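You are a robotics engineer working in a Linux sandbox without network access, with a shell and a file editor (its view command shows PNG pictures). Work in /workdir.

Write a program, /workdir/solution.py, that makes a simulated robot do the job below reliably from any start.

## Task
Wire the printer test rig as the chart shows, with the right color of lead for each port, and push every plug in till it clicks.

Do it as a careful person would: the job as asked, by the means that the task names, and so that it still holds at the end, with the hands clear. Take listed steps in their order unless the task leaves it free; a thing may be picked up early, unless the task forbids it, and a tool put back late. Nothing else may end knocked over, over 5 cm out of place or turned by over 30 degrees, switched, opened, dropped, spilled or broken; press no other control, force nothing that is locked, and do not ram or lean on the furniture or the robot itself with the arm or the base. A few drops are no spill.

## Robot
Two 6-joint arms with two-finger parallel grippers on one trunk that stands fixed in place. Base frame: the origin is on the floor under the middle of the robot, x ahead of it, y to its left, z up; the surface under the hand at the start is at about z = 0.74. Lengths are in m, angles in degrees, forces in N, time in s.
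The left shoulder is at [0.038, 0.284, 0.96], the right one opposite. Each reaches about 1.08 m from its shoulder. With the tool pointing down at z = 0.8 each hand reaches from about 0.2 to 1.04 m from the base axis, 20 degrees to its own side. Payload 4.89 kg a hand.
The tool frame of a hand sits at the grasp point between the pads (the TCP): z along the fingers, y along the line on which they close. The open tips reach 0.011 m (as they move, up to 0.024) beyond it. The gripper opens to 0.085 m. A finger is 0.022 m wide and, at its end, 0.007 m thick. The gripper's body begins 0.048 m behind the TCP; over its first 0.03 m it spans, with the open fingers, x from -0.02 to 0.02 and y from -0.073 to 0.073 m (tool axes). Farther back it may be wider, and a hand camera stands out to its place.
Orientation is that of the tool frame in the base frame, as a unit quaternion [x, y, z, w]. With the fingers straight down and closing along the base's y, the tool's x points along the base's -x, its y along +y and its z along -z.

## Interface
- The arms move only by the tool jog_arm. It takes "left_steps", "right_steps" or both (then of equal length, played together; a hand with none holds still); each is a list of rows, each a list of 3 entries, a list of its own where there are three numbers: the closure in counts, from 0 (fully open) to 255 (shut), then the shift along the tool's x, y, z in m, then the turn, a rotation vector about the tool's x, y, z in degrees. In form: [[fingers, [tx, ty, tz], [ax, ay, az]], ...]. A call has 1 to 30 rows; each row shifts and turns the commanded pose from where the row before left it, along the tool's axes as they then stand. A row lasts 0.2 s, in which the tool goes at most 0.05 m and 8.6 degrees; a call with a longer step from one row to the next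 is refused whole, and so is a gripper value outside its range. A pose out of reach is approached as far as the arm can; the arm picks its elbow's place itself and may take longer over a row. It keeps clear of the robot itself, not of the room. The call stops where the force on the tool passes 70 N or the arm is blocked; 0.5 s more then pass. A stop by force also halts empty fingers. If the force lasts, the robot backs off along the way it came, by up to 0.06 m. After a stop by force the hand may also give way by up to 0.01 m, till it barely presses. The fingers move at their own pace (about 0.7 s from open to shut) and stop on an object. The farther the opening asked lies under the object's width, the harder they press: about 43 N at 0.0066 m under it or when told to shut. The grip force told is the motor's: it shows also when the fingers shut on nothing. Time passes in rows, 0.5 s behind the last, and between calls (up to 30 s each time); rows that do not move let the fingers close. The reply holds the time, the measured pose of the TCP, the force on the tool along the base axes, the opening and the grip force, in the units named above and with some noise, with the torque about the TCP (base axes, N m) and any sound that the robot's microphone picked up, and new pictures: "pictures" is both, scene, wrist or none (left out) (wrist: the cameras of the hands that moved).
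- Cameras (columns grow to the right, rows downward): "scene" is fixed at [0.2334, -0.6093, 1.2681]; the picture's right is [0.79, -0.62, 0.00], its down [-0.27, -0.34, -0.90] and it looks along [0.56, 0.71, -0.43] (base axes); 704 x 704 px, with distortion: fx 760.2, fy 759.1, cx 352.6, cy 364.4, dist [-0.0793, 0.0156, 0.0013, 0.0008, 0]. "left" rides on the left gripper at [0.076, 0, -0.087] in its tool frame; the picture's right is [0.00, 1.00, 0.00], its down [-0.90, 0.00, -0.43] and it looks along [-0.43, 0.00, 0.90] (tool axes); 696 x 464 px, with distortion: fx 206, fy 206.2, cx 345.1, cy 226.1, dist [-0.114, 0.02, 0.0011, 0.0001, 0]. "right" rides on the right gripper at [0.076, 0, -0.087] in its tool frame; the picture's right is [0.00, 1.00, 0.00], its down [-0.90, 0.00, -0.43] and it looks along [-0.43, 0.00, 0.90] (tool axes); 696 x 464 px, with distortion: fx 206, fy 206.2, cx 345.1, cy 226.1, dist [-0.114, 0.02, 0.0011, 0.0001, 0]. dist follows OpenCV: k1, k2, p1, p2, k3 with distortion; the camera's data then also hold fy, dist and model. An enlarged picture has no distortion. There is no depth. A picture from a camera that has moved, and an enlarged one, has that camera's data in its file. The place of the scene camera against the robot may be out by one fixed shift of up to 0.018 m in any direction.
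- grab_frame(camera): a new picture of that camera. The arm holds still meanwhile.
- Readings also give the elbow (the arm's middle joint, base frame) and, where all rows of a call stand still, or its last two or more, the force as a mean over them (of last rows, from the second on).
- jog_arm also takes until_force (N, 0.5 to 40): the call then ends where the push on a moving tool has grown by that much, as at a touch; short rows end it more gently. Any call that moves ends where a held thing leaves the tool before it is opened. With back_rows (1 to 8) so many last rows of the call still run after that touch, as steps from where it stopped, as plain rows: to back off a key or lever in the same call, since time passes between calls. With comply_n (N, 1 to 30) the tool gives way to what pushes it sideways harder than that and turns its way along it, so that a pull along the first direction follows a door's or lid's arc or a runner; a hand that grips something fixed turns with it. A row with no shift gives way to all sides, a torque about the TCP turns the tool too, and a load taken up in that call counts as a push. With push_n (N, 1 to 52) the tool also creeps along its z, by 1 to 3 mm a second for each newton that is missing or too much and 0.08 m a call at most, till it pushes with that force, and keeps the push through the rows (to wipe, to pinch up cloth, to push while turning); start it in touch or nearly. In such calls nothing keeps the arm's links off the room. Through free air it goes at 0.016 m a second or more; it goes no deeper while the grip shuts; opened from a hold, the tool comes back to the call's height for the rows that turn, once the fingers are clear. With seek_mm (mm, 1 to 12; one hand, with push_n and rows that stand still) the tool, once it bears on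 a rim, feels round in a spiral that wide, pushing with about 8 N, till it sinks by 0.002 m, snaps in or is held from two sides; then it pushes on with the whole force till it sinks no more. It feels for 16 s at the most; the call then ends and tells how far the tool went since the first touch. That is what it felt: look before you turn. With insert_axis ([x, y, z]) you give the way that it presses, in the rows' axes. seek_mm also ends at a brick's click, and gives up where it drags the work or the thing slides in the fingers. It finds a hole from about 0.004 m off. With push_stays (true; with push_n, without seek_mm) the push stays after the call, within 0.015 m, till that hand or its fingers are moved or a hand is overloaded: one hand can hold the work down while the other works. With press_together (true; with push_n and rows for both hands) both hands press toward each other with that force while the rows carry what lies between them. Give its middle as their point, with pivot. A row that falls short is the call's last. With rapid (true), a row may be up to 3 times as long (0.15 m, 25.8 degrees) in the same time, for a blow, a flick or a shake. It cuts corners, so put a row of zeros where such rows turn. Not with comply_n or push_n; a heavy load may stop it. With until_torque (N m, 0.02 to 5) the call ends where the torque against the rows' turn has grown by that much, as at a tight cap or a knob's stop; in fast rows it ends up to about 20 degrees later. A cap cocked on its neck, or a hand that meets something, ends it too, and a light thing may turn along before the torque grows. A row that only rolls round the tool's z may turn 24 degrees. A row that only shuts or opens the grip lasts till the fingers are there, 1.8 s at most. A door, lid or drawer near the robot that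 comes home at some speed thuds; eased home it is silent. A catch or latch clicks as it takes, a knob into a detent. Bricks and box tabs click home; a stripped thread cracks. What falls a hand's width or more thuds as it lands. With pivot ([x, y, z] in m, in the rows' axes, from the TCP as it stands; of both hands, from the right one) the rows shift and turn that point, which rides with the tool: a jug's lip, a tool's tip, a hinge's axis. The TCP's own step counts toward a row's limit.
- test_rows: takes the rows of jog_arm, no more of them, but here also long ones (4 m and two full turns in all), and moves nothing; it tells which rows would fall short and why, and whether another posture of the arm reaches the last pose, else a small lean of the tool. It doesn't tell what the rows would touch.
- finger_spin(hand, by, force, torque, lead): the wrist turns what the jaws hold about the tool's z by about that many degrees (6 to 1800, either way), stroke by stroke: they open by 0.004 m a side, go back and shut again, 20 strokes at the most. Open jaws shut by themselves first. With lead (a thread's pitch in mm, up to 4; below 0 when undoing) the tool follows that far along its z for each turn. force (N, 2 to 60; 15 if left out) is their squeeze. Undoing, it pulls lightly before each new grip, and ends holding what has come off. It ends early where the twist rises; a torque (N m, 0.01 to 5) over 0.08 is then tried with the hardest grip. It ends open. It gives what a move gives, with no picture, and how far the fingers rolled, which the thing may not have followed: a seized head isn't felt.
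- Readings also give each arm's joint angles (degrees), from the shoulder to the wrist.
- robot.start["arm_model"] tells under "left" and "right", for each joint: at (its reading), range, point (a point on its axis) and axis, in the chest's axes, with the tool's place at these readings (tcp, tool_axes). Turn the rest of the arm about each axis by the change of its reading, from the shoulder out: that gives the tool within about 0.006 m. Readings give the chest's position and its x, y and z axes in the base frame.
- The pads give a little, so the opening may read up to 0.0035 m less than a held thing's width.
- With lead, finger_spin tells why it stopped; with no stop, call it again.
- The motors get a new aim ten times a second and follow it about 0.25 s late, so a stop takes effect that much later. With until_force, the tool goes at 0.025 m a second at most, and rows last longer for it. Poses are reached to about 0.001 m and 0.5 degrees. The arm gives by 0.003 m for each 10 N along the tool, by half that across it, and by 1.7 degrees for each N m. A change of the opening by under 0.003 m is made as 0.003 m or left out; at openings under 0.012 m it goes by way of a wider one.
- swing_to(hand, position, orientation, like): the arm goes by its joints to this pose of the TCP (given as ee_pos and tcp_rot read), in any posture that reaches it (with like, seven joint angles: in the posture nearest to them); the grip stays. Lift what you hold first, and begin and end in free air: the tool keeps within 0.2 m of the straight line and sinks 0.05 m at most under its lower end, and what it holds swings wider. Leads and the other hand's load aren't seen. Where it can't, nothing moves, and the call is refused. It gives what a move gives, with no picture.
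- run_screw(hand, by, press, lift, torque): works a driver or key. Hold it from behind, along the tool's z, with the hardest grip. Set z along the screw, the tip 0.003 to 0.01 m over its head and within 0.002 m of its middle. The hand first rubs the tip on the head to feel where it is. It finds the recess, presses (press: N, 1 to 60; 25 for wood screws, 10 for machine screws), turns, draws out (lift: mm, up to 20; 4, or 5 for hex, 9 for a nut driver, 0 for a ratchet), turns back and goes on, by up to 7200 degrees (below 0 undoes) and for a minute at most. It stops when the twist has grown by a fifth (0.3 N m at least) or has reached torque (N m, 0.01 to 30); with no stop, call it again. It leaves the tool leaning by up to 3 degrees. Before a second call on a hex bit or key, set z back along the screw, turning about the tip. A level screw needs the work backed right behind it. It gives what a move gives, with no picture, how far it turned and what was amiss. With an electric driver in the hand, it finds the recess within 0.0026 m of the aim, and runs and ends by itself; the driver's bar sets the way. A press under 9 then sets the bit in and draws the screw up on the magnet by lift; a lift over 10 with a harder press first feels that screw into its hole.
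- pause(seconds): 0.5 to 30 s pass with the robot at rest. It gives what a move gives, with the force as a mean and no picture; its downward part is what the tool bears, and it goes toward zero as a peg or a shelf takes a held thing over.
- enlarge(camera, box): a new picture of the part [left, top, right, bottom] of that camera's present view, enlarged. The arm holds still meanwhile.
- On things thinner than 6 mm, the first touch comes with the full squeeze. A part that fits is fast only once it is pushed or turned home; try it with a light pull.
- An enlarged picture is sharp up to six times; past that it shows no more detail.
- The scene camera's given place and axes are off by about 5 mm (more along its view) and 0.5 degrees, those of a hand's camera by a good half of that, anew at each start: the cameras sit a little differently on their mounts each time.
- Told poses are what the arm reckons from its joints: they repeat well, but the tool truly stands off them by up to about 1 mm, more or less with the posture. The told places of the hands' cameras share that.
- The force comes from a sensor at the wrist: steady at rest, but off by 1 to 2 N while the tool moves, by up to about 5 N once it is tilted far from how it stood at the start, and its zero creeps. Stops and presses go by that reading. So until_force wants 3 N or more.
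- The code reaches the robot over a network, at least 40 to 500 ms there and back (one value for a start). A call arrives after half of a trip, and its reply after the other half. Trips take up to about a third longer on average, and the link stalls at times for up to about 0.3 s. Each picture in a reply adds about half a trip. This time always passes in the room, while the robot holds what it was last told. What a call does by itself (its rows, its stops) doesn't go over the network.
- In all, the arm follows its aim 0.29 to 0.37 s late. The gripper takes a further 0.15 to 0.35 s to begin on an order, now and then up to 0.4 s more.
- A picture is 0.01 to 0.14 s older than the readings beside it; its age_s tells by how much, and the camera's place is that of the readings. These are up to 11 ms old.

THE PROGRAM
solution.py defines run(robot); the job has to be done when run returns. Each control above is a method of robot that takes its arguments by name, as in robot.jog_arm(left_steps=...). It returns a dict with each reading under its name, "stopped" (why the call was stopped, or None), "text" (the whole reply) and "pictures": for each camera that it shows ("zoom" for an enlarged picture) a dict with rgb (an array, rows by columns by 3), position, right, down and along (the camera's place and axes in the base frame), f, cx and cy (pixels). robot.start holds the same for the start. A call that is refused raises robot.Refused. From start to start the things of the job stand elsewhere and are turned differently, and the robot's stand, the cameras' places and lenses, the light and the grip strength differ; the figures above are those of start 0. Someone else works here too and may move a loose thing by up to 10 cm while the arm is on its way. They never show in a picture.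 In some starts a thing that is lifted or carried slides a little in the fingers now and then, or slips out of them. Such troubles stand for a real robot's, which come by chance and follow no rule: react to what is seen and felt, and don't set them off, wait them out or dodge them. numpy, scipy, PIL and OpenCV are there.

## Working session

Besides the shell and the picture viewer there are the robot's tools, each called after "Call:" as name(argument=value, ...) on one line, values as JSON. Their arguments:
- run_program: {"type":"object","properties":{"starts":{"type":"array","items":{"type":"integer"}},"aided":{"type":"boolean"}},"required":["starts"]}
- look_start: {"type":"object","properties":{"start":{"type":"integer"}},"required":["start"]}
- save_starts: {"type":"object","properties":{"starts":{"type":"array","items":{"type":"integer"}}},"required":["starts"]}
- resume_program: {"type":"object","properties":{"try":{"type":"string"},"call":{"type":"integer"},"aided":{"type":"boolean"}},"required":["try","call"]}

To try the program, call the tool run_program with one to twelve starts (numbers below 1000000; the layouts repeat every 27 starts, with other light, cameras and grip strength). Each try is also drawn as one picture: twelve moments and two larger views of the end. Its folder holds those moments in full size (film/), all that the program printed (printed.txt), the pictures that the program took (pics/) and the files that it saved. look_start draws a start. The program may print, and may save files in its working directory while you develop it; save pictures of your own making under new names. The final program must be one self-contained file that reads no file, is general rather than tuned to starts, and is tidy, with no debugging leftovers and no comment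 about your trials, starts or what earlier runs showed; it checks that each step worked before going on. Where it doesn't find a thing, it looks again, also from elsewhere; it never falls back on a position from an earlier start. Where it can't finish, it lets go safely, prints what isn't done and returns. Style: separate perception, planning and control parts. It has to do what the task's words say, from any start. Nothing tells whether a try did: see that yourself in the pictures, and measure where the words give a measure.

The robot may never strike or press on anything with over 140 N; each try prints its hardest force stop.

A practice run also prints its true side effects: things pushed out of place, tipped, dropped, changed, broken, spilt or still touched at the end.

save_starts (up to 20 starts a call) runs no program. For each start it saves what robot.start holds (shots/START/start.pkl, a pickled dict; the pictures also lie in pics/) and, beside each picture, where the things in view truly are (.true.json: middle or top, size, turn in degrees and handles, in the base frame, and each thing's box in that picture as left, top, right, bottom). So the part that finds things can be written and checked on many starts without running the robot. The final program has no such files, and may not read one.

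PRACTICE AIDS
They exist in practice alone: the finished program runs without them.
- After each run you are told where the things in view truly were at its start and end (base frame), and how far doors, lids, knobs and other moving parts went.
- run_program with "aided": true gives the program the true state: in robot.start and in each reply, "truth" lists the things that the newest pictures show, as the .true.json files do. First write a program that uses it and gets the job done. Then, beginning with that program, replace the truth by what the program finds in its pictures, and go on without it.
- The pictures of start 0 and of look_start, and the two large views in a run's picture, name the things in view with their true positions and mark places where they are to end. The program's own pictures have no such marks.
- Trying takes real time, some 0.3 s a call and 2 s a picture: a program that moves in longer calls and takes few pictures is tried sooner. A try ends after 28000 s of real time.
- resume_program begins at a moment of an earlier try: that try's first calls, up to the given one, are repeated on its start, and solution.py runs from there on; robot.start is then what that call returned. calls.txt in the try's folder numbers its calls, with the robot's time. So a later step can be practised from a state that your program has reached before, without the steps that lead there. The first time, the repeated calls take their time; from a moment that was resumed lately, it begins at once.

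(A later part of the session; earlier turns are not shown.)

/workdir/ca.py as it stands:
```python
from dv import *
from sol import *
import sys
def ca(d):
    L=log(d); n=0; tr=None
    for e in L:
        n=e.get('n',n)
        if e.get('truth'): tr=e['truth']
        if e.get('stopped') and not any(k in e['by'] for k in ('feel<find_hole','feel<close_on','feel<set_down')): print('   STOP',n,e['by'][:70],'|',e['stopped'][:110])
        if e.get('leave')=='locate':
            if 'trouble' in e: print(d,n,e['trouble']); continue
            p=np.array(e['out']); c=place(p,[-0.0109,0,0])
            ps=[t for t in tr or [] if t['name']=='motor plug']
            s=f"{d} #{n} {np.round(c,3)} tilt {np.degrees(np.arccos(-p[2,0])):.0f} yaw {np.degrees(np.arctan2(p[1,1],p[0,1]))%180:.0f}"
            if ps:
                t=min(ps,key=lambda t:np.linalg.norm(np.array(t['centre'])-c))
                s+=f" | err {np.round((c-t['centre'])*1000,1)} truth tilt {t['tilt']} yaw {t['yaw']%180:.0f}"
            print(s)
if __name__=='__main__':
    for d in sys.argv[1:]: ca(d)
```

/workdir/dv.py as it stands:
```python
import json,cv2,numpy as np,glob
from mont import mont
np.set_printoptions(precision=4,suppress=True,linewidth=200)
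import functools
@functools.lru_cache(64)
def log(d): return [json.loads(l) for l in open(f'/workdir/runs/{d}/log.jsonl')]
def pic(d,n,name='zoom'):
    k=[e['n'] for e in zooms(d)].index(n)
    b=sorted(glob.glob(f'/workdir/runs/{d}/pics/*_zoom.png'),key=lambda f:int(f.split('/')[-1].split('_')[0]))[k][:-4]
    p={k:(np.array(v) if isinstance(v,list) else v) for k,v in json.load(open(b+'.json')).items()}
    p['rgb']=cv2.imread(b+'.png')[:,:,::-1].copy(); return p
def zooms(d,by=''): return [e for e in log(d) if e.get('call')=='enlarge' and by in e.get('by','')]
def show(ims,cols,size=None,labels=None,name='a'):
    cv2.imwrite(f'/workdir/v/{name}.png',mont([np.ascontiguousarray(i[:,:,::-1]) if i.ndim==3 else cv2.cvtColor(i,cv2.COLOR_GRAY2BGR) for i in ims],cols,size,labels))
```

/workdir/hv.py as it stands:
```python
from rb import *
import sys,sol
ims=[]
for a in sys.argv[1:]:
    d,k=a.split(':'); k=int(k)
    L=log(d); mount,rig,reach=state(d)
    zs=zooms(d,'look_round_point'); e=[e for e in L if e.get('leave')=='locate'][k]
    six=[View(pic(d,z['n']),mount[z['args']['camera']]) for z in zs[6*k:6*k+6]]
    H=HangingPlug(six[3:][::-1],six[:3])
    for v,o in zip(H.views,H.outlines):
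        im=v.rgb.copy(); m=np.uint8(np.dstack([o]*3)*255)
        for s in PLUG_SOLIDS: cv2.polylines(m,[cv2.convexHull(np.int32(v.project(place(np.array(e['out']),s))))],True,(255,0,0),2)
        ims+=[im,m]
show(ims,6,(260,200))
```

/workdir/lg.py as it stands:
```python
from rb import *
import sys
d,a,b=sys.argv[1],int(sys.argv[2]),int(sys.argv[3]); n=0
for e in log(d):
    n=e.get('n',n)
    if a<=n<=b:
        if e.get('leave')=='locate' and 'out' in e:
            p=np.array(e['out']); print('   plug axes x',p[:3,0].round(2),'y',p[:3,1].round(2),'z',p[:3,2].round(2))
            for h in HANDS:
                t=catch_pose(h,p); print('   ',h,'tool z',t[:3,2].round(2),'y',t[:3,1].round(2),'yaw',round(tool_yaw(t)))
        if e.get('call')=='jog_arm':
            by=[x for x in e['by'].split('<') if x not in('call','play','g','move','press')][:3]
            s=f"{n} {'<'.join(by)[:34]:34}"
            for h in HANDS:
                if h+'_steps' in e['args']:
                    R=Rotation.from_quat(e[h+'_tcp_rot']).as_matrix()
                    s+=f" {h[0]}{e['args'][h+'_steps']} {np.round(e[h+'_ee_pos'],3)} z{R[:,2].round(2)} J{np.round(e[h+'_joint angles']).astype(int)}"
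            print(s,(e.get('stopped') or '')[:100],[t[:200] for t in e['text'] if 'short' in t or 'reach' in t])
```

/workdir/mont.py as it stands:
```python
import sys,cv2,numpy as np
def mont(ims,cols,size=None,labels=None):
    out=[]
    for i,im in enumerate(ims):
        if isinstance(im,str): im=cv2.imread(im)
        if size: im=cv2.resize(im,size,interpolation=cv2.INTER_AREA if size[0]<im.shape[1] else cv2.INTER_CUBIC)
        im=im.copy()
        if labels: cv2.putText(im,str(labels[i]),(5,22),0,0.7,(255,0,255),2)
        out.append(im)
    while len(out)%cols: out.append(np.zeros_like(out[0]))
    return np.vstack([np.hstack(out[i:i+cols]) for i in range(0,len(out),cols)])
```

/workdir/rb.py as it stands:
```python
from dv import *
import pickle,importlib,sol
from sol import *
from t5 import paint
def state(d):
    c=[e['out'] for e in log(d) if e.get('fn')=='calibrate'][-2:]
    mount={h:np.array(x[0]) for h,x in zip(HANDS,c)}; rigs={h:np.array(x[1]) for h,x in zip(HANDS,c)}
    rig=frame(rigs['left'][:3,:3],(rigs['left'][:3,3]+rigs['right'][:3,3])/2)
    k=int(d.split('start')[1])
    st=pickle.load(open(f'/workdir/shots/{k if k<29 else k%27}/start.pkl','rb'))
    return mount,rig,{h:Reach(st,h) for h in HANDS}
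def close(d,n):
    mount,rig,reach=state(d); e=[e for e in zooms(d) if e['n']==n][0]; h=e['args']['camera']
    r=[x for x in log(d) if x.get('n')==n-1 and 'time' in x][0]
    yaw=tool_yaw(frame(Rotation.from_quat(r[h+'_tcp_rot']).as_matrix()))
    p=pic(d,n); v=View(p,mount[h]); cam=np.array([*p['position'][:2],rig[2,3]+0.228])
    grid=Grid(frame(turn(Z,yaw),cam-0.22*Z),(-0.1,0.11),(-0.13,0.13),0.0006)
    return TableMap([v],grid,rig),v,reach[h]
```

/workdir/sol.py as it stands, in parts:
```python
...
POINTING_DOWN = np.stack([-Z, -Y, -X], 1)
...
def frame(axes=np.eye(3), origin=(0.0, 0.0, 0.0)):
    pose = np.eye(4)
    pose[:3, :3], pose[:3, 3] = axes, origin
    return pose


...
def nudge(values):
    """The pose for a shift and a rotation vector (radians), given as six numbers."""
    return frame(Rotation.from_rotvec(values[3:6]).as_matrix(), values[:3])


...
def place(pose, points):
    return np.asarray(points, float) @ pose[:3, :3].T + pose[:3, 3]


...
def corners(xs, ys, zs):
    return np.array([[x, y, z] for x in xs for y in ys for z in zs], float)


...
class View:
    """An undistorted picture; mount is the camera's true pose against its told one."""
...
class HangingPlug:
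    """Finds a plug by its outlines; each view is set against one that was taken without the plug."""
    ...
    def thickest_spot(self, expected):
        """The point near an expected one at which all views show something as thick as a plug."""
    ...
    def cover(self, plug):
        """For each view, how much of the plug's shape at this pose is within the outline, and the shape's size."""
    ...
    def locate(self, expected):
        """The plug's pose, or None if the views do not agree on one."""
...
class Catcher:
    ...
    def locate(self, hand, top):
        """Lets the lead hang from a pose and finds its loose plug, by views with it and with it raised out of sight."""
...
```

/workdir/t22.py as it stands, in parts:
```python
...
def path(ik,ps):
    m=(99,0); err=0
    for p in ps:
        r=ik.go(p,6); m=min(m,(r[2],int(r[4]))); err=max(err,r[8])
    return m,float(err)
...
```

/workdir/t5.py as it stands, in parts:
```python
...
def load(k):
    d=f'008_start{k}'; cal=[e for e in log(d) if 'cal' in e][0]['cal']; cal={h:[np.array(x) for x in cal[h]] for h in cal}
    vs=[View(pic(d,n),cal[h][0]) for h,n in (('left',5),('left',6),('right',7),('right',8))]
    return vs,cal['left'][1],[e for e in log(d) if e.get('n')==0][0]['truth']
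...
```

```bash
cd /workdir; for s in 24 25 26 4; do echo "== $s"; python ev.py 024_start$s | cut -c1-300; python ca.py 024_start$s | cut -c1-220; done
```

```text
== 24

#30 WIRE yellow l#33(0.643,0.228,90) c+ r#40(0.648,-0.259,-90) c+ KINK l -80.0 catch#49 KINK r -50.0 catch#86 r+ p+ r+ p+ 
#142 WIRE white l#145(0.692,0.193,90) r#148(0.706,-0.275,-88) pinch#149 l#152(0.692,0.193,90) c+ catch#156 give_over#191 catch#195 !! the hanging plug was missed 
#228 BACK_OUT white 
#229 WIRE white catch#229 r+ p+ r+ p+ 
#284 WIRE blue l#287(0.680,0.112,90) c+ r#294(0.680,-0.376,-92) c+ KINK l 130.0 !! a hand did not get where it was sent 
#304 BACK_OUT blue 
#305 WIRE blue catch#305 !! a hand did not get where it was sent 
#307 BACK_OUT blue 
#308 WIRE blue catch#308 !! a hand did not get where it was sent 
#310 BACK_OUT blue 
#311 WIRE blue catch#311 !! a hand did not get where it was sent 
#313 BACK_OUT blue 
#314 WIRE blue catch#314 !! a hand did not get where it was sent 
#316 BACK_OUT blue put_down#317 put_down#319 put_down#321 
   STOP 47 call<play<feel<wire<g<attempt<work | stopped in row 20 (left hand): the force on the tool changed by as much as was asked; the commanded pose now l
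024_start24 #77 [ 0.704 -0.047  0.878] tilt 11 yaw 65 | err [ 0.5 -0.8 -0.2] truth tilt 11 yaw 66
   STOP 84 call<play<feel<wire<g<attempt<work | stopped in row 21 (right hand): the force on the tool changed by as much as was asked; the commanded pose now 
024_start24 #114 [0.697 0.051 0.884] tilt 15 yaw 117 | err [0.3 1.7 1.9] truth tilt 15 yaw 114
024_start24 #188 [0.72  0.059 0.866] tilt 3 yaw 115 | err [0.7 0.8 1.4] truth tilt 2 yaw 116
024_start24 #223 [ 0.692 -0.041  0.882] tilt 1 yaw 36 | err [-0.  -0.4 -0.6] truth tilt 2 yaw 63
024_start24 #257 [ 0.693 -0.042  0.882] tilt 3 yaw 66 | err [ 0.9 -0.  -0.2] truth tilt 2 yaw 63
== 25

#30 WIRE white l#33(0.722,0.258,87) c+ r#40(0.705,-0.229,-93) c+ KINK r -50.0 catch#49 KINK l 50.0 catch#86 r- r+ p+ r+ p+ 
#144 WIRE red l#147(0.737,0.161,90) r#150(0.740,-0.308,-90) pinch#151 l#154(0.737,0.161,90) c+ catch#158 give_over#193 catch#197 r+ p+ r+ p+ 
#253 WIRE blue l#256(0.674,0.160,79) r#259(0.616,-0.306,-98) c+ catch#263 KINK r -130.0 !! a hand did not get where it was sent 
#305 BACK_OUT blue 
#306 WIRE blue catch#306 !! a hand did not get where it was sent 
#308 BACK_OUT blue 
#309 WIRE blue catch#309 !! a hand did not get where it was sent 
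#311 BACK_OUT blue 
#312 WIRE blue catch#312 !! a hand did not get where it was sent 
#314 BACK_OUT blue 
#315 WIRE blue catch#315 !! a hand did not get where it was sent 
#317 BACK_OUT blue put_down#318 put_down#320 put_down#322 
#331 WIRE yellow l#334(0.674,0.297,82) c- l#341(0.675,0.297,82) c- !! a hand did not get where it was sent 
#345 BACK_OUT yellow !! a hand did not get where it was sent 
#348 BACK_OUT yellow !! a hand did not get where it was sent 
#351 BACK_OUT yellow !! a hand did not get where it was sent 
   STOP 47 call<play<feel<wire<g<attempt<work | stopped in row 22 (right hand): the force on the tool changed by as much as was asked; the commanded pose now 
024_start25 #77 [0.697 0.046 0.881] tilt 7 yaw 114 | err [-0.8 -0.1  1.3] truth tilt 7 yaw 118
   STOP 84 call<play<feel<wire<g<attempt<work | stopped in row 21 (left hand): the force on the tool changed by as much as was asked; the commanded pose now l
024_start25 #114 [ 0.7   -0.044  0.881] tilt 15 yaw 65 | err [0.1 0.3 0.7] truth tilt 15 yaw 60
024_start25 #190 [0.72  0.057 0.864] tilt 2 yaw 115 | err [-0.2 -0.1  1.3] truth tilt 2 yaw 115
024_start25 #225 [ 0.691 -0.041  0.883] tilt 2 yaw 62 | err [0.2 0.2 0.4] truth tilt 2 yaw 63
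024_start25 #295 [ 0.689 -0.043  0.881] tilt 2 yaw 66 | err [-0.3  0.6  1. ] truth tilt 2 yaw 66
   STOP 357 call<play<move<go_and_rest<survey<g<look_round<insist<work | stopped in row 1 (left hand): the arm was blocked (arm near the other arm); the commanded pose is now the meas
== 26

#30 WIRE blue l#33(0.758,0.187,70) c+ r#40(0.745,-0.283,-82) c+ KINK r 80.0 catch#50 KINK r -50.0 catch#87 r+ p+ r+ p+ 
#143 WIRE white l#146(0.695,0.292,87) r#149(0.752,-0.167,-98) pinch#150 l#153(0.694,0.292,87) c+ catch#157 give_over#192 catch#196 r+ p+ r+ p+ 
#252 WIRE yellow l#255(0.727,0.355,85) c+ r#262(0.671,-0.130,-95) c+ KINK r -80.0 catch#271 straighten#299 straighten#334 straighten#369 !! the loose plug would not hang straight 
#376 BACK_OUT yellow 
#377 WIRE yellow catch#377 straighten#405 r+ p+ r+ p+ 
   STOP 48 call<play<feel<wire<g<attempt<work | stopped in row 20 (right hand): the force on the tool changed by as much as was asked; the commanded pose now 
024_start26 #78 [0.748 0.045 0.878] tilt 10 yaw 116 | err [-0.7  0.5 -0.6] truth tilt 9 yaw 117
   STOP 85 call<play<feel<wire<g<attempt<work | stopped in row 21 (right hand): the force on the tool changed by as much as was asked; the commanded pose now 
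024_start26 #115 [0.75  0.046 0.878] tilt 4 yaw 117 | err [-1.1 -0.6 -0. ] truth tilt 3 yaw 117
024_start26 #189 [0.771 0.058 0.864] tilt 3 yaw 114 | err [-0.2 -0.1 -0.2] truth tilt 2 yaw 116
024_start26 #224 [ 0.742 -0.041  0.881] tilt 2 yaw 68 | err [ 0.6  0.7 -0.2] truth tilt 2 yaw 64
   STOP 269 call<play<feel<wire<g<attempt<work | stopped in row 19 (right hand): the force on the tool changed by as much as was asked; the commanded pose now 
024_start26 #299 [0.752 0.044 0.88 ] tilt 24 yaw 165 | err [-0.2  0.3 -0.7] truth tilt 24 yaw 166
   STOP 303 call<play<feel<straighten<g<catch<g<gather<wire<g<attempt<work | stopped in row 24 (right hand): the force on the tool changed by as much as was asked; the commanded pose now 
024_start26 #334 [0.755 0.045 0.878] tilt 20 yaw 165 | err [-1.3 -1.   0. ] truth tilt 21 yaw 165
   STOP 338 call<play<feel<straighten<g<catch<g<gather<wire<g<attempt<work | stopped in row 23 (right hand): the force on the tool changed by as much as was asked; the commanded pose now 
024_start26 #369 [0.756 0.045 0.878] tilt 20 yaw 165 | err [-1.  -0.6 -0.1] truth tilt 21 yaw 165
   STOP 373 call<play<feel<straighten<g<catch<g<gather<wire<g<attempt<work | stopped in row 22 (right hand): the force on the tool changed by as much as was asked; the commanded pose now 
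024_start26 #405 [0.757 0.047 0.876] tilt 20 yaw 164 | err [-0.9 -0.3  0.3] truth tilt 21 yaw 165
   STOP 409 call<play<feel<straighten<g<catch<g<gather<wire<g<attempt<work | stopped in row 23 (right hand): the force on the tool changed by as much as was asked; the commanded pose now 
024_start26 #440 [0.758 0.046 0.878] tilt 19 yaw 165 | err [-0.5 -0.7 -0.4] truth tilt 21 yaw 165
== 4

#30 WIRE yellow l#33(0.664,0.367,87) c+ r#40(0.650,-0.121,-93) c+ KINK l 80.0 catch#49 KINK l 130.0 !! a hand did not get where it was sent 
#87 BACK_OUT yellow 
#88 WIRE yellow catch#88 !! a hand did not get where it was sent 
#90 BACK_OUT yellow 
#91 WIRE yellow catch#91 !! a hand did not get where it was sent 
#93 BACK_OUT yellow 
#94 WIRE yellow catch#94 !! a hand did not get where it was sent 
#96 BACK_OUT yellow 
#97 WIRE yellow catch#97 !! a hand did not get where it was sent 
#99 BACK_OUT yellow put_down#100 put_down#102 put_down#104 
#113 WIRE red l#118(0.744,0.286,82) r#121(0.688,-0.179,-92) pinch#122 l#125(0.744,0.286,82) c+ catch#129 give_over#164 catch#168 r+ p+ r+ p+ 
#224 WIRE white l#227(0.697,0.446,92) c+ r#234(0.684,-0.036,-93) c+ KINK r -80.0 catch#243 straighten#271 KINK r 50.0 catch#315 r- r+ p+ r+ p+ 
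#373 WIRE blue r#377(0.737,0.048,-69) SIDE c+ catch#381 give_over#416 catch#420 
   STOP 47 call<play<feel<wire<g<attempt<work | stopped in row 18 (left hand): the force on the tool changed by as much as was asked; the commanded pose now l
024_start4 #77 [ 0.701 -0.044  0.883] tilt 17 yaw 59 | err [1.2 0.5 1.3] truth tilt 17 yaw 62
024_start4 #161 [0.723 0.058 0.868] tilt 1 yaw 117 | err [-0.4  1.1  0.4] truth tilt 2 yaw 115
024_start4 #196 [ 0.693 -0.042  0.887] tilt 1 yaw 65 | err [1.3 0.2 1.2] truth tilt 1 yaw 64
   STOP 241 call<play<feel<wire<g<attempt<work | stopped in row 17 (right hand): the force on the tool changed by as much as was asked; the commanded pose now 
024_start4 #271 [0.703 0.049 0.888] tilt 21 yaw 154 | err [-0.4  0.4  1.3] truth tilt 22 yaw 148
   STOP 275 call<play<feel<straighten<g<catch<g<gather<wire<g<attempt<work | stopped in row 25 (right hand): the force on the tool changed by as much as was asked; the commanded pose now 
024_start4 #306 [0.705 0.05  0.884] tilt 17 yaw 138 | err [-1.2  0.8  0.1] truth tilt 17 yaw 147
   STOP 313 call<play<feel<wire<g<attempt<work | stopped in row 22 (right hand): the force on the tool changed by as much as was asked; the commanded pose now 
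024_start4 #343 [0.707 0.052 0.88 ] tilt 2 yaw 157 | err [-0.4  0.7 -0.3] truth tilt 2 yaw 151
024_start4 #413 [ 0.692 -0.051  0.892] tilt 17 yaw 159 | err [1.1 0.6 1.7] truth tilt 17 yaw 159
024_start4 #448 [0.701 0.042 0.891] tilt 11 yaw 130 | err [-0.2  0.9  0.7] truth tilt 11 yaw 128
```

```bash
cd /workdir && python lg.py 024_start24 300 337 | cut -c1-260; echo; python lg.py 024_start25 301 366 | cut -c1-260 | head -50; python - <<'E'
from dv import *
import pickle
st=pickle.load(open('/workdir/shots/0/start.pkl','rb'))
print(st['arm_model']['left']['range'], st['arm_model']['left']['at'])
for e in log('024_start24'):
    if e.get('n') in (304,306): print(e['text'],{k:v for k,v in e.items() if not k.startswith(('left','right','truth','text'))})
E
```

```text
300 carry<wire<attempt                 l19 [ 0.695 -0.047  0.945] z[ 0.13 -0.7  -0.71] J[  15   36    0   90  149   50 -175]  []
301 feel<wire<attempt                  l24 [ 0.694 -0.049  0.937] z[ 0.14 -0.69 -0.71] J[  15   36    0   90  151   51 -176]  []
302 grip<let_hang<wire                 l1 [ 0.694 -0.049  0.937] z[ 0.14 -0.7  -0.7 ] J[  15   36    0   90  151   50 -176]  []
303 carry<let_hang<wire                l10 [ 0.69  -0.035  0.953] z[ 0.16 -0.69 -0.7 ] J[  14   34    0   92  151   50 -175]  []
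304 carry<let_hang<wire                l6 [ 0.69  -0.034  0.953] z[ 0.16 -0.69 -0.7 ] J[  14   34    0   92  151   50 -175]  []
305 grip<back_away<back_out            l1 [ 0.69  -0.034  0.953] z[ 0.16 -0.69 -0.7 ] J[  14   34    0   92  151   50 -175]  []
306 travel<stand_by<catch              l22 [ 0.689 -0.033  0.953] z[ 0.16 -0.69 -0.7 ] J[  14   34    0   93  151   50 -175]  []
307 travel<stand_by<catch              l21 [ 0.689 -0.033  0.953] z[ 0.16 -0.69 -0.7 ] J[  14   34    0   93  151   50 -175]  []
308 grip<back_away<back_out            l1 [ 0.689 -0.033  0.953] z[ 0.16 -0.69 -0.7 ] J[  14   34    0   93  151   50 -175]  []
309 travel<stand_by<catch              l22 [ 0.689 -0.033  0.953] z[ 0.16 -0.69 -0.7 ] J[  14   34    0   93  151   50 -175]  []
310 travel<stand_by<catch              l21 [ 0.688 -0.032  0.954] z[ 0.16 -0.7  -0.7 ] J[  14   34    0   93  152   50 -175]  []
311 grip<back_away<back_out            l1 [ 0.688 -0.032  0.954] z[ 0.16 -0.7  -0.7 ] J[  14   34    0   93  151   50 -175]  []
312 travel<stand_by<catch              l22 [ 0.688 -0.032  0.954] z[ 0.16 -0.7  -0.7 ] J[  14   34    0   93  152   50 -175]  []
313 travel<stand_by<catch              l21 [ 0.688 -0.032  0.954] z[ 0.16 -0.7  -0.7 ] J[  14   34    0   93  152   50 -175]  []
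314 grip<back_away<back_out            l1 [ 0.688 -0.032  0.954] z[ 0.16 -0.7  -0.7 ] J[  14   34    0   93  151   50 -175]  []
315 travel<stand_by<catch              l22 [ 0.687 -0.032  0.954] z[ 0.16 -0.7  -0.7 ] J[  14   33    0   93  152   50 -176]  []
316 travel<stand_by<catch              l21 [ 0.687 -0.032  0.954] z[ 0.16 -0.7  -0.7 ] J[  14   33    0   93  152   50 -176]  []
317 grip<back_away<back_out            l1 [ 0.687 -0.032  0.955] z[ 0.16 -0.7  -0.7 ] J[  14   33    0   93  151   50 -175]  []
318 travel<stand_by<put_down           l22 [ 0.686 -0.032  0.955] z[ 0.16 -0.7  -0.7 ] J[  14   33    0   94  152   50 -175]  []
319 travel<stand_by<put_down           l21 [ 0.686 -0.032  0.955] z[ 0.17 -0.7  -0.69] J[  14   33    0   94  152   50 -175]  []
320 travel<stand_by<put_down           l22 [ 0.686 -0.032  0.955] z[ 0.17 -0.7  -0.69] J[  14   33    0   94  152   50 -175]  []
321 travel<stand_by<put_down           l21 [ 0.685 -0.031  0.955] z[ 0.17 -0.7  -0.69] J[  14   33    0   94  152   50 -175]  []
322 travel<stand_by<put_down           l22 [ 0.685 -0.031  0.955] z[ 0.17 -0.7  -0.69] J[  14   33    0   94  152   50 -175]  []
323 travel<stand_by<put_down           l21 [ 0.684 -0.03   0.956] z[ 0.17 -0.7  -0.69] J[  14   33    0   94  152   50 -175]  []
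324 grip<let_go<insist                 r1 [ 0.728 -0.06   1.32 ] z[ 0.82 -0.39 -0.43] J[  32   25    0   64  138  140 -146]  []
325 go_and_rest<survey<look_round      l21 [ 0.684 -0.031  0.956] z[ 0.17 -0.7  -0.69] J[  14   33    0   94  153   50 -176] r21 [ 0.729 -0.07   1.306] z[ 0.78 -0.44 -0.44] J[  32   26    0   64  135  142 -137]  []
326 go_and_rest<survey<look_round      l21 [ 0.685 -0.031  0.956] z[ 0.17 -0.7  -0.69] J[  14   33    0   94  153   50 -175] r21 [ 0.729 -0.08   1.293] z[ 0.74 -0.49 -0.46] J[  32   26    0   64  129  144 -127]  []
327 go_and_rest<survey<look_round      l21 [ 0.684 -0.032  0.956] z[ 0.17 -0.7  -0.69] J[  14   33    0   94  153   50 -175] r21 [ 0.729 -0.09   1.279] z[ 0.69 -0.54 -0.49] J[  31   27    0   63  123  145 -116]  []
328 go_and_rest<survey<look_round      l21 [ 0.684 -0.032  0.956] z[ 0.18 -0.7  -0.69] J[  14   33    0   94  154   50 -175] r21 [ 0.729 -0.099  1.267] z[ 0.65 -0.57 -0.51] J[  31   27    0   62  117  145 -107]  []
329 go_and_rest<survey<look_round      l21 [ 0.684 -0.032  0.956] z[ 0.18 -0.7  -0.69] J[  14   33    0   94  154   50 -175] r21 [ 0.729 -0.108  1.256] z[ 0.6  -0.59 -0.53] J[ 30  28   0  61 111 145 -98]  []
330 go_and_rest<survey<look_round      l21 [ 0.684 -0.034  0.957] z[ 0.18 -0.7  -0.69] J[  14   33    0   94  154   50 -175] r21 [ 0.73  -0.115  1.244] z[ 0.56 -0.62 -0.56] J[ 29  28   0  60 106 144 -89]  []
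331 travel<stand_by<insist             l22 [ 0.683 -0.033  0.957] z[ 0.18 -0.7  -0.69] J[  14   33    0   94  154   50 -175]  []
332 travel<stand_by<insist             l21 [ 0.683 -0.033  0.957] z[ 0.18 -0.7  -0.69] J[  14   33    0   94  154   50 -175]  []
333 travel<stand_by<insist             l22 [ 0.683 -0.033  0.957] z[ 0.18 -0.7  -0.69] J[  14   33    0   95  154   50 -175]  []
334 travel<stand_by<insist             l21 [ 0.682 -0.033  0.957] z[ 0.19 -0.7  -0.69] J[  14   33    0   95  155   50 -175]  []
335 travel<stand_by<insist             l22 [ 0.683 -0.032  0.958] z[ 0.18 -0.71 -0.68] J[  14   33    0   95  154   50 -175]  []
336 travel<stand_by<insist             l21 [ 0.682 -0.032  0.958] z[ 0.18 -0.71 -0.68] J[  14   33    0   95  155   50 -175]  []
337 travel<stand_by<insist             r15 [ 0.644 -0.48   1.02 ] z[ 0.  0. -1.] J[-19  13   0  94 107  90 -19]  []

301 carry<wire<attempt                 r19 [0.693 0.047 0.946] z[ 0.13  0.7  -0.71] J[  15   36    0   90  149   50 -175]  []
302 feel<wire<attempt                  r24 [0.693 0.049 0.937] z[ 0.14  0.7  -0.7 ] J[  15   36    0   91  152   50 -175]  []
303 grip<let_hang<wire                 r1 [0.693 0.049 0.937] z[ 0.14  0.7  -0.7 ] J[  15   36    0   91  152   50 -175]  []
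304 carry<let_hang<wire                r10 [0.689 0.035 0.952] z[ 0.15  0.7  -0.7 ] J[  14   34    0   92  151   50 -175]  []
305 carry<let_hang<wire                r6 [0.689 0.034 0.953] z[ 0.15  0.7  -0.7 ] J[  14   34    0   93  151   50 -176]  []
306 grip<back_away<back_out            r1 [0.688 0.034 0.953] z[ 0.15  0.7  -0.7 ] J[  14   34    0   93  151   50 -175]  []
307 travel<stand_by<catch              r22 [0.688 0.034 0.953] z[ 0.15  0.7  -0.7 ] J[  14   34    0   93  151   50 -175]  []
308 travel<stand_by<catch              r21 [0.688 0.033 0.953] z[ 0.15  0.7  -0.7 ] J[  14   34    0   93  151   50 -176]  []
309 grip<back_away<back_out            r1 [0.688 0.033 0.953] z[ 0.16  0.7  -0.7 ] J[  14   34    0   93  151   50 -176]  []
310 travel<stand_by<catch              r22 [0.687 0.033 0.953] z[ 0.16  0.7  -0.7 ] J[  14   33    0   93  151   50 -176]  []
311 travel<stand_by<catch              r21 [0.687 0.032 0.954] z[ 0.16  0.7  -0.7 ] J[  14   33    0   93  151   50 -176]  []
312 grip<back_away<back_out            r1 [0.687 0.032 0.954] z[ 0.16  0.7  -0.7 ] J[  14   33    0   93  151   50 -176]  []
313 travel<stand_by<catch              r22 [0.687 0.032 0.954] z[ 0.16  0.7  -0.7 ] J[  14   33    0   93  151   50 -176]  []
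314 travel<stand_by<catch              r21 [0.686 0.031 0.954] z[ 0.16  0.7  -0.7 ] J[  14   33    0   94  152   50 -176]  []
315 grip<back_away<back_out            r1 [0.686 0.031 0.954] z[ 0.16  0.7  -0.69] J[  14   33    0   94  152   50 -176]  []
316 travel<stand_by<catch              r22 [0.686 0.031 0.954] z[ 0.16  0.7  -0.69] J[  14   33    0   94  152   50 -176]  []
317 travel<stand_by<catch              r21 [0.686 0.03  0.954] z[ 0.16  0.7  -0.69] J[  14   33    0   94  152   50 -176]  []
318 grip<back_away<back_out            r1 [0.686 0.03  0.954] z[ 0.16  0.7  -0.69] J[  14   33    0   94  152   50 -176]  []
319 travel<stand_by<put_down           r22 [0.684 0.031 0.954] z[ 0.16  0.7  -0.69] J[  14   33    0   94  152   50 -176]  []
320 travel<stand_by<put_down           r21 [0.684 0.03  0.954] z[ 0.16  0.7  -0.69] J[  14   33    0   94  152   50 -176]  []
321 travel<stand_by<put_down           r22 [0.684 0.03  0.954] z[ 0.16  0.7  -0.69] J[  14   33    0   94  152   50 -176]  []
322 travel<stand_by<put_down           r21 [0.683 0.029 0.955] z[ 0.17  0.7  -0.7 ] J[  14   33    0   95  153   50 -175]  []
323 travel<stand_by<put_down           r22 [0.683 0.029 0.956] z[ 0.17  0.7  -0.69] J[  14   33    0   95  153   50 -175]  []
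324 travel<stand_by<put_down           r21 [0.683 0.029 0.956] z[ 0.17  0.7  -0.69] J[  14   33    0   95  153   50 -175]  []
325 grip<let_go<insist                 l1 [0.726 0.062 1.32 ] z[ 0.82  0.39 -0.42] J[  32   25    0   65  139  140 -146]  []
326 go_and_rest<survey<look_round      l21 [0.726 0.066 1.306] z[ 0.78  0.44 -0.44] J[  32   26    0   64  134  142 -136] r21 [0.683 0.028 0.955] z[ 0.17  0.71 -0.69] J[  14   33    0   95  154   50 -175]  []
327 go_and_rest<survey<look_round      l21 [0.726 0.072 1.292] z[ 0.74  0.5  -0.46] J[  32   27    0   63  127  145 -125] r21 [0.683 0.028 0.955] z[ 0.17  0.7  -0.69] J[  14   33    0   95  154   50 -175]  []
328 go_and_rest<survey<look_round      l21 [0.726 0.076 1.28 ] z[ 0.7   0.54 -0.48] J[  32   28    0   62  122  146 -115] r21 [0.683 0.029 0.956] z[ 0.18  0.7  -0.69] J[  14   33    0   95  154   50 -175]  []
329 go_and_rest<survey<look_round      l21 [0.726 0.081 1.267] z[ 0.65  0.57 -0.51] J[  32   29    0   60  114  146 -104] r21 [0.683 0.029 0.956] z[ 0.18  0.7  -0.69] J[  14   33    0   95  154   50 -175]  []
330 go_and_rest<survey<look_round      l21 [0.727 0.085 1.256] z[ 0.6   0.6  -0.53] J[ 32  30   0  57 107 146 -94] r21 [0.683 0.029 0.956] z[ 0.18  0.7  -0.69] J[  14   33    0   95  154   50 -175]  []
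331 go_and_rest<survey<look_round      l21 [0.727 0.089 1.244] z[ 0.55  0.62 -0.56] J[ 31  31   0  55 101 144 -86] r21 [0.683 0.029 0.956] z[ 0.18  0.7  -0.69] J[  14   33    0   95  154   50 -175]  []
332 travel<look_down<look_closely      l10 [0.664 0.205 0.883] z[ 0.01  0.   -1.  ] J[  8  27   0  96 124  90 -90]  []
335 travel<close_on<grasp              l6 [0.672 0.272 0.79 ] z[ 0.09  0.7  -0.71] J[ 17  44   0  94 128 134 -77]  []
336 feel<close_on<grasp                l6 [0.671 0.273 0.784] z[ 0.09  0.7  -0.71] J[ 17  44   0  94 129 134 -77]  []
337 close_on<grasp<take_up             l2 [0.671 0.273 0.833] z[ 0.09  0.7  -0.71] J[ 17  39   0  94 124 134 -77]  []
338 close_on<grasp<take_up             l1 [0.672 0.273 0.819] z[ 0.09  0.7  -0.71] J[ 17  41   0  94 126 134 -77]  []
339 travel<look_down<look_closely      l6 [0.662 0.206 0.882] z[-0.    0.01 -1.  ] J[  8  28   0  95 123  91 -90]  []
342 travel<close_on<grasp              l6 [0.671 0.272 0.789] z[ 0.09  0.69 -0.71] J[ 17  44   0  94 128 134 -77]  []
343 feel<close_on<grasp                l6 [0.671 0.272 0.786] z[ 0.09  0.7  -0.71] J[ 17  44   0  94 128 134 -76]  []
344 close_on<grasp<take_up             l2 [0.671 0.272 0.797] z[ 0.09  0.7  -0.71] J[ 17  43   0  94 127 134 -77]  []
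345 close_on<grasp<take_up             l1 [0.671 0.272 0.797] z[ 0.09  0.7  -0.71] J[ 17  43   0  94 127 134 -76]  []
346 grip<back_away<back_out            l1 [0.671 0.272 0.797] z[ 0.09  0.7  -0.71] J[ 17  43   0  94 127 134 -76]  []
347 carry<back_away<back_out           l5 [0.671 0.272 0.797] z[ 0.09  0.7  -0.71] J[ 17  43   0  94 127 134 -76]  []
348 carry<back_away<back_out           l4 [0.671 0.272 0.797] z[ 0.09  0.7  -0.71] J[ 17  43   0  94 127 134 -76]  []
349 grip<back_away<back_out            l1 [0.671 0.272 0.797] z[ 0.09  0.7  -0.71] J[ 17  43   0  94 127 134 -76]  []
350 carry<back_away<back_out           l5 [0.671 0.272 0.797] z[ 0.09  0.7  -0.71] J[ 17  43   0  94 127 134 -76]  []
351 carry<back_away<back_out           l4 [0.671 0.272 0.797] z[ 0.09  0.7  -0.71] J[ 17  43   0  94 127 134 -76]  []
352 grip<back_away<back_out            l1 [0.671 0.272 0.797] z[ 0.09  0.7  -0.71] J[ 17  43   0  94 127 134 -76]  []
353 carry<back_away<back_out           l5 [0.671 0.272 0.797] z[ 0.09  0.7  -0.71] J[ 17  43   0  94 127 134 -76]  []
354 carry<back_away<back_out           l4 [0.671 0.272 0.797] z[ 0.09  0.7  -0.71] J[ 17  43   0  94 127 134 -76]  []
[[-170.0, 170.0], [-95.0, 112.0], [0.0, 0.0], [2.0, 164.0], [-66.0, 273.0], [-170.0, 170.0], [-175.0, 175.0]] [9.29, 0.11, 0.0, 98.65, 98.77, 90.0, 9.3]
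[] {'n': 304, 'call': 'jog_arm', 'by': 'call<play<move<carry<let_hang<wire<g<attempt<work', 'cpu': 0.0, 'args': {'left_steps': 6}, 'stopped': None, 'time': 548.0}
[] {'n': 306, 'call': 'jog_arm', 'by': 'call<play<move<travel<stand_by<catch<g<gather<wire<g<attempt<work', 'cpu': 0.0, 'args': {'left_steps': 22}, 'stopped': None, 'time': 550.7}
```

```bash
cd /workdir && sed -i 's/show(ims,6,(260,200))/ims=[i[i.shape[0]\/\/4:,i.shape[1]\/\/4:-i.shape[1]\/\/4] for i in ims]; show(ims,6,(260,290))/' hv.py && python hv.py 024_start24:3 024_start24:4 023_start24:1 023_start24:2
```

```text
(no output)
```

View /workdir/v/a.png

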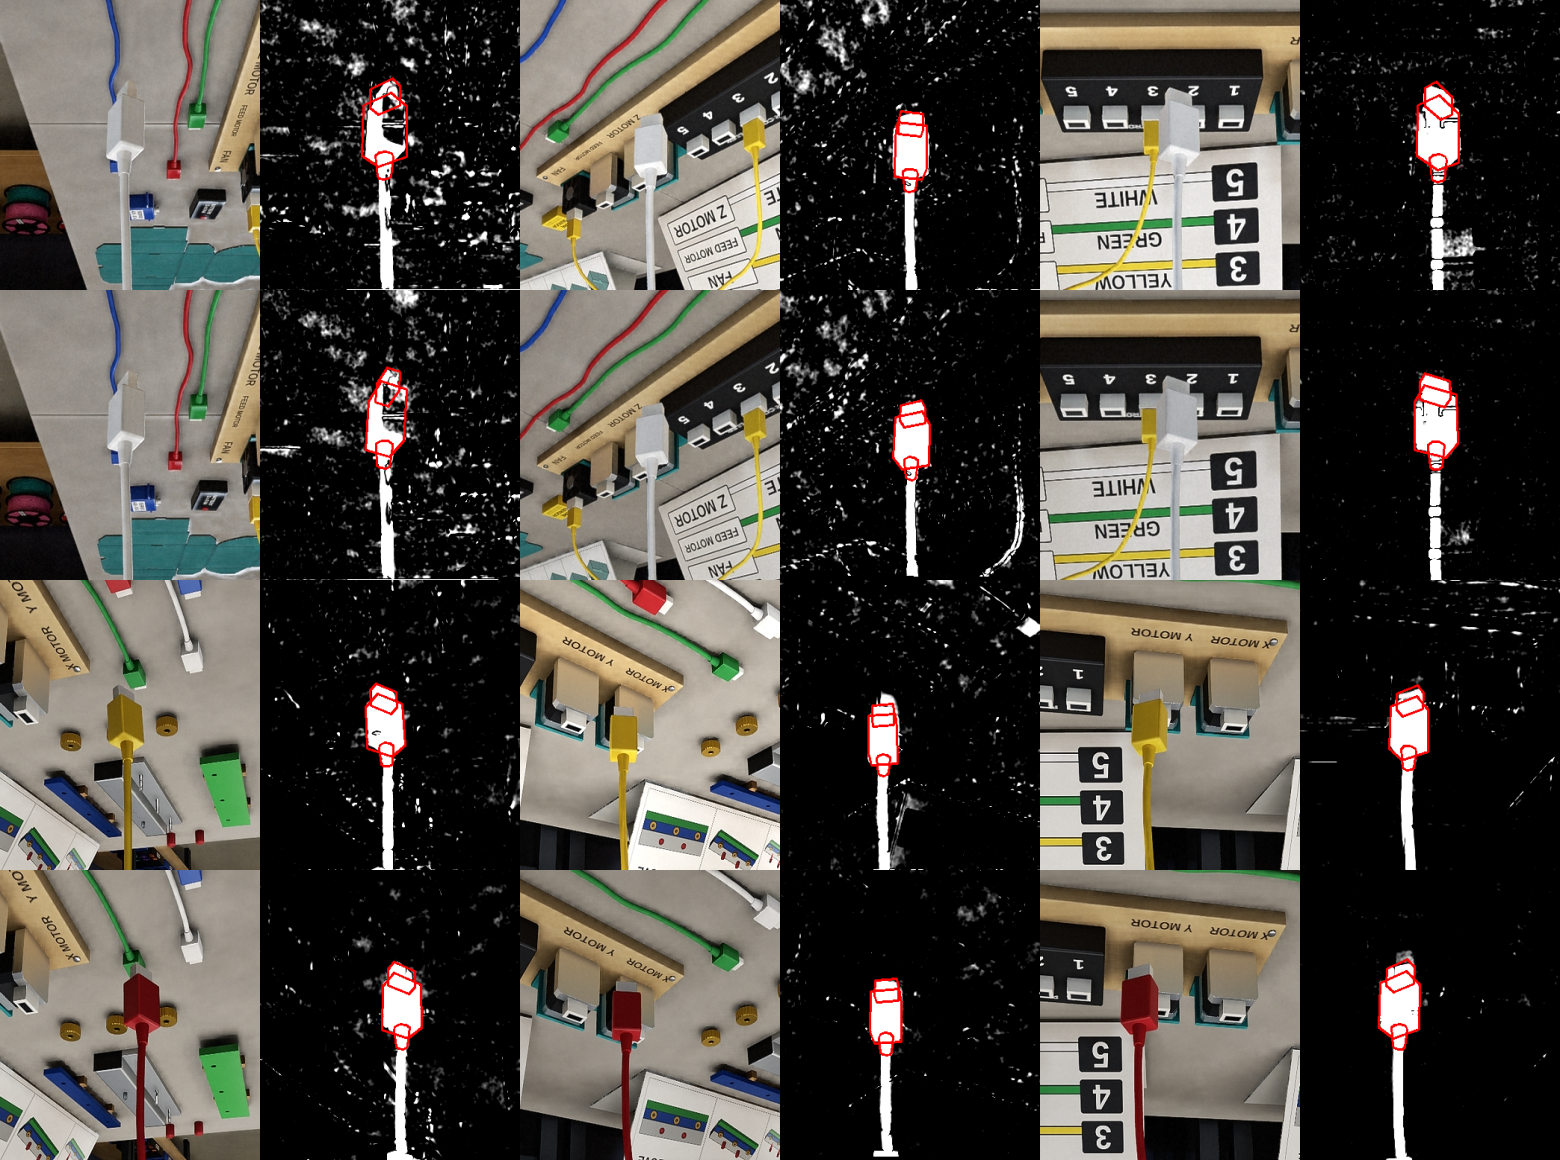

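```bash
cd /workdir && cat > hs.py <<'E'
from rb import *
import pickle,os
def cases():
    out=[]
    for d in sorted(os.listdir('runs')):
        if not ('019'<=d[:3]<='099') or not os.path.exists(f'runs/{d}/log.jsonl'): continue
        L=log(d); zs=[]; tr=None; n=0
        try: mount,rig,reach=state(d)
        except Exception: continue
        for e in L:
            n=e.get('n',n)
            if e.get('truth'): tr=e['truth']
            if e.get('call')=='enlarge' and 'look_round_point' in e['by']: zs.append(e)
            if e.get('leave')=='locate' and 'out' in e and tr:
                p=np.array(e['out']); c=place(p,[-0.0109,0,0])
                t=min([t for t in tr if t['name']=='motor plug'],key=lambda t:np.linalg.norm(np.array(t['centre'])-c))
                six=[View(pic(d,z['n']),mount[z['args']['camera']]) for z in zs[-6:]]
                out.append((f'{d}#{n}',six,c,t))
    return out
if __name__=='__main__':
    C=cases(); print(len(C)); pickle.dump(C,open('/tmp/hang.pkl','wb'))
E
python hs.py; nproc; cat > hs2.py <<'E'
from rb import *
import pickle,sys,time
from multiprocessing import Pool
cv2.setNumThreads(1)
C=pickle.load(open('/tmp/hang.pkl','rb'))
def err(p,t):
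    return round((np.degrees(np.arctan2(p[1,1],p[0,1]))-t['yaw']+90)%180-90)
def one(k):
    name,six,c,t=C[k]; H=HangingPlug(six[3:][::-1],six[:3])
    middle=frame(POINTING_DOWN,H.thickest_spot(c+0.01))
    def pose(v): return middle@nudge(v*([0.01]*3+[1]*3))@frame(origin=0.01*X)
    def misfit(v):
        i,s=H.cover(pose(v)); return np.sum(0.4*s-i)
    def refine(v,step):
        sx=np.vstack([v,v+step*np.eye(6)])-step/6
        return minimize(misfit,v,method='Nelder-Mead',options={'initial_simplex':sx,'xatol':step/40,'fatol':2,'maxfev':250})
    res=[]
    for yaw in range(-90,90,30):
        g=min((np.array([0,0,0,*Rotation.from_euler('xyz',a,degrees=True).as_rotvec()]) for a in corners([yaw],range(-50,51,25),range(-50,51,25))),key=misfit)
        f=refine(refine(g,0.3).x,0.15); res.append((round(f.fun),err(pose(f.x),t)))
    res.sort(); old=H.locate(c+0.01)
    return name,t['tilt'],err(old,t),[(a-res[0][0],b) for a,b in res]
with Pool(4) as P:
    R=P.map(one,range(len(C)))
for r in R:
    if abs(r[2])>5 or abs(r[3][0][1])>5: print(r)
print(np.std([r[2] for r in R]),np.std([r[3][0][1] for r in R]))
E
time python hs2.py
```

```text
97
2
('020_start5#211', 6, 5, [(0, 6), (2, 5), (350, 46), (353, 46), (383, -22), (689, -72)])
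('021_start11#327', 2, 7, [(0, 6), (2, 7), (30, 1), (443, 50), (549, -73), (559, -74)])
('023_start24#116', 6, 13, [(0, 10), (0, 13), (1, 10), (27, -3), (31, -3), (486, -69)])
('023_start24#345', 17, 6, [(0, 0), (35, 6), (48, 6), (340, -88), (357, -86), (360, -87)])
('023_start25#359', 59, -8, [(0, -6), (1, -5), (6, -6), (16, -8), (300, 62), (302, 60)])
('023_start25#390', 59, -7, [(0, -8), (0, -7), (4, -7), (13, -6), (280, 62), (291, 61)])
('024_start4#271', 22, 6, [(0, 5), (2, 6), (8, 6), (449, 75), (502, -81), (504, -81)])
('024_start4#306', 17, -8, [(0, 5), (70, -9), (70, -8), (400, 67), (402, 70), (533, -85)])
3.073548432693982 2.747224417905859
real	2m24.903s
user	4m37.023s
sys	0m6.148s
```

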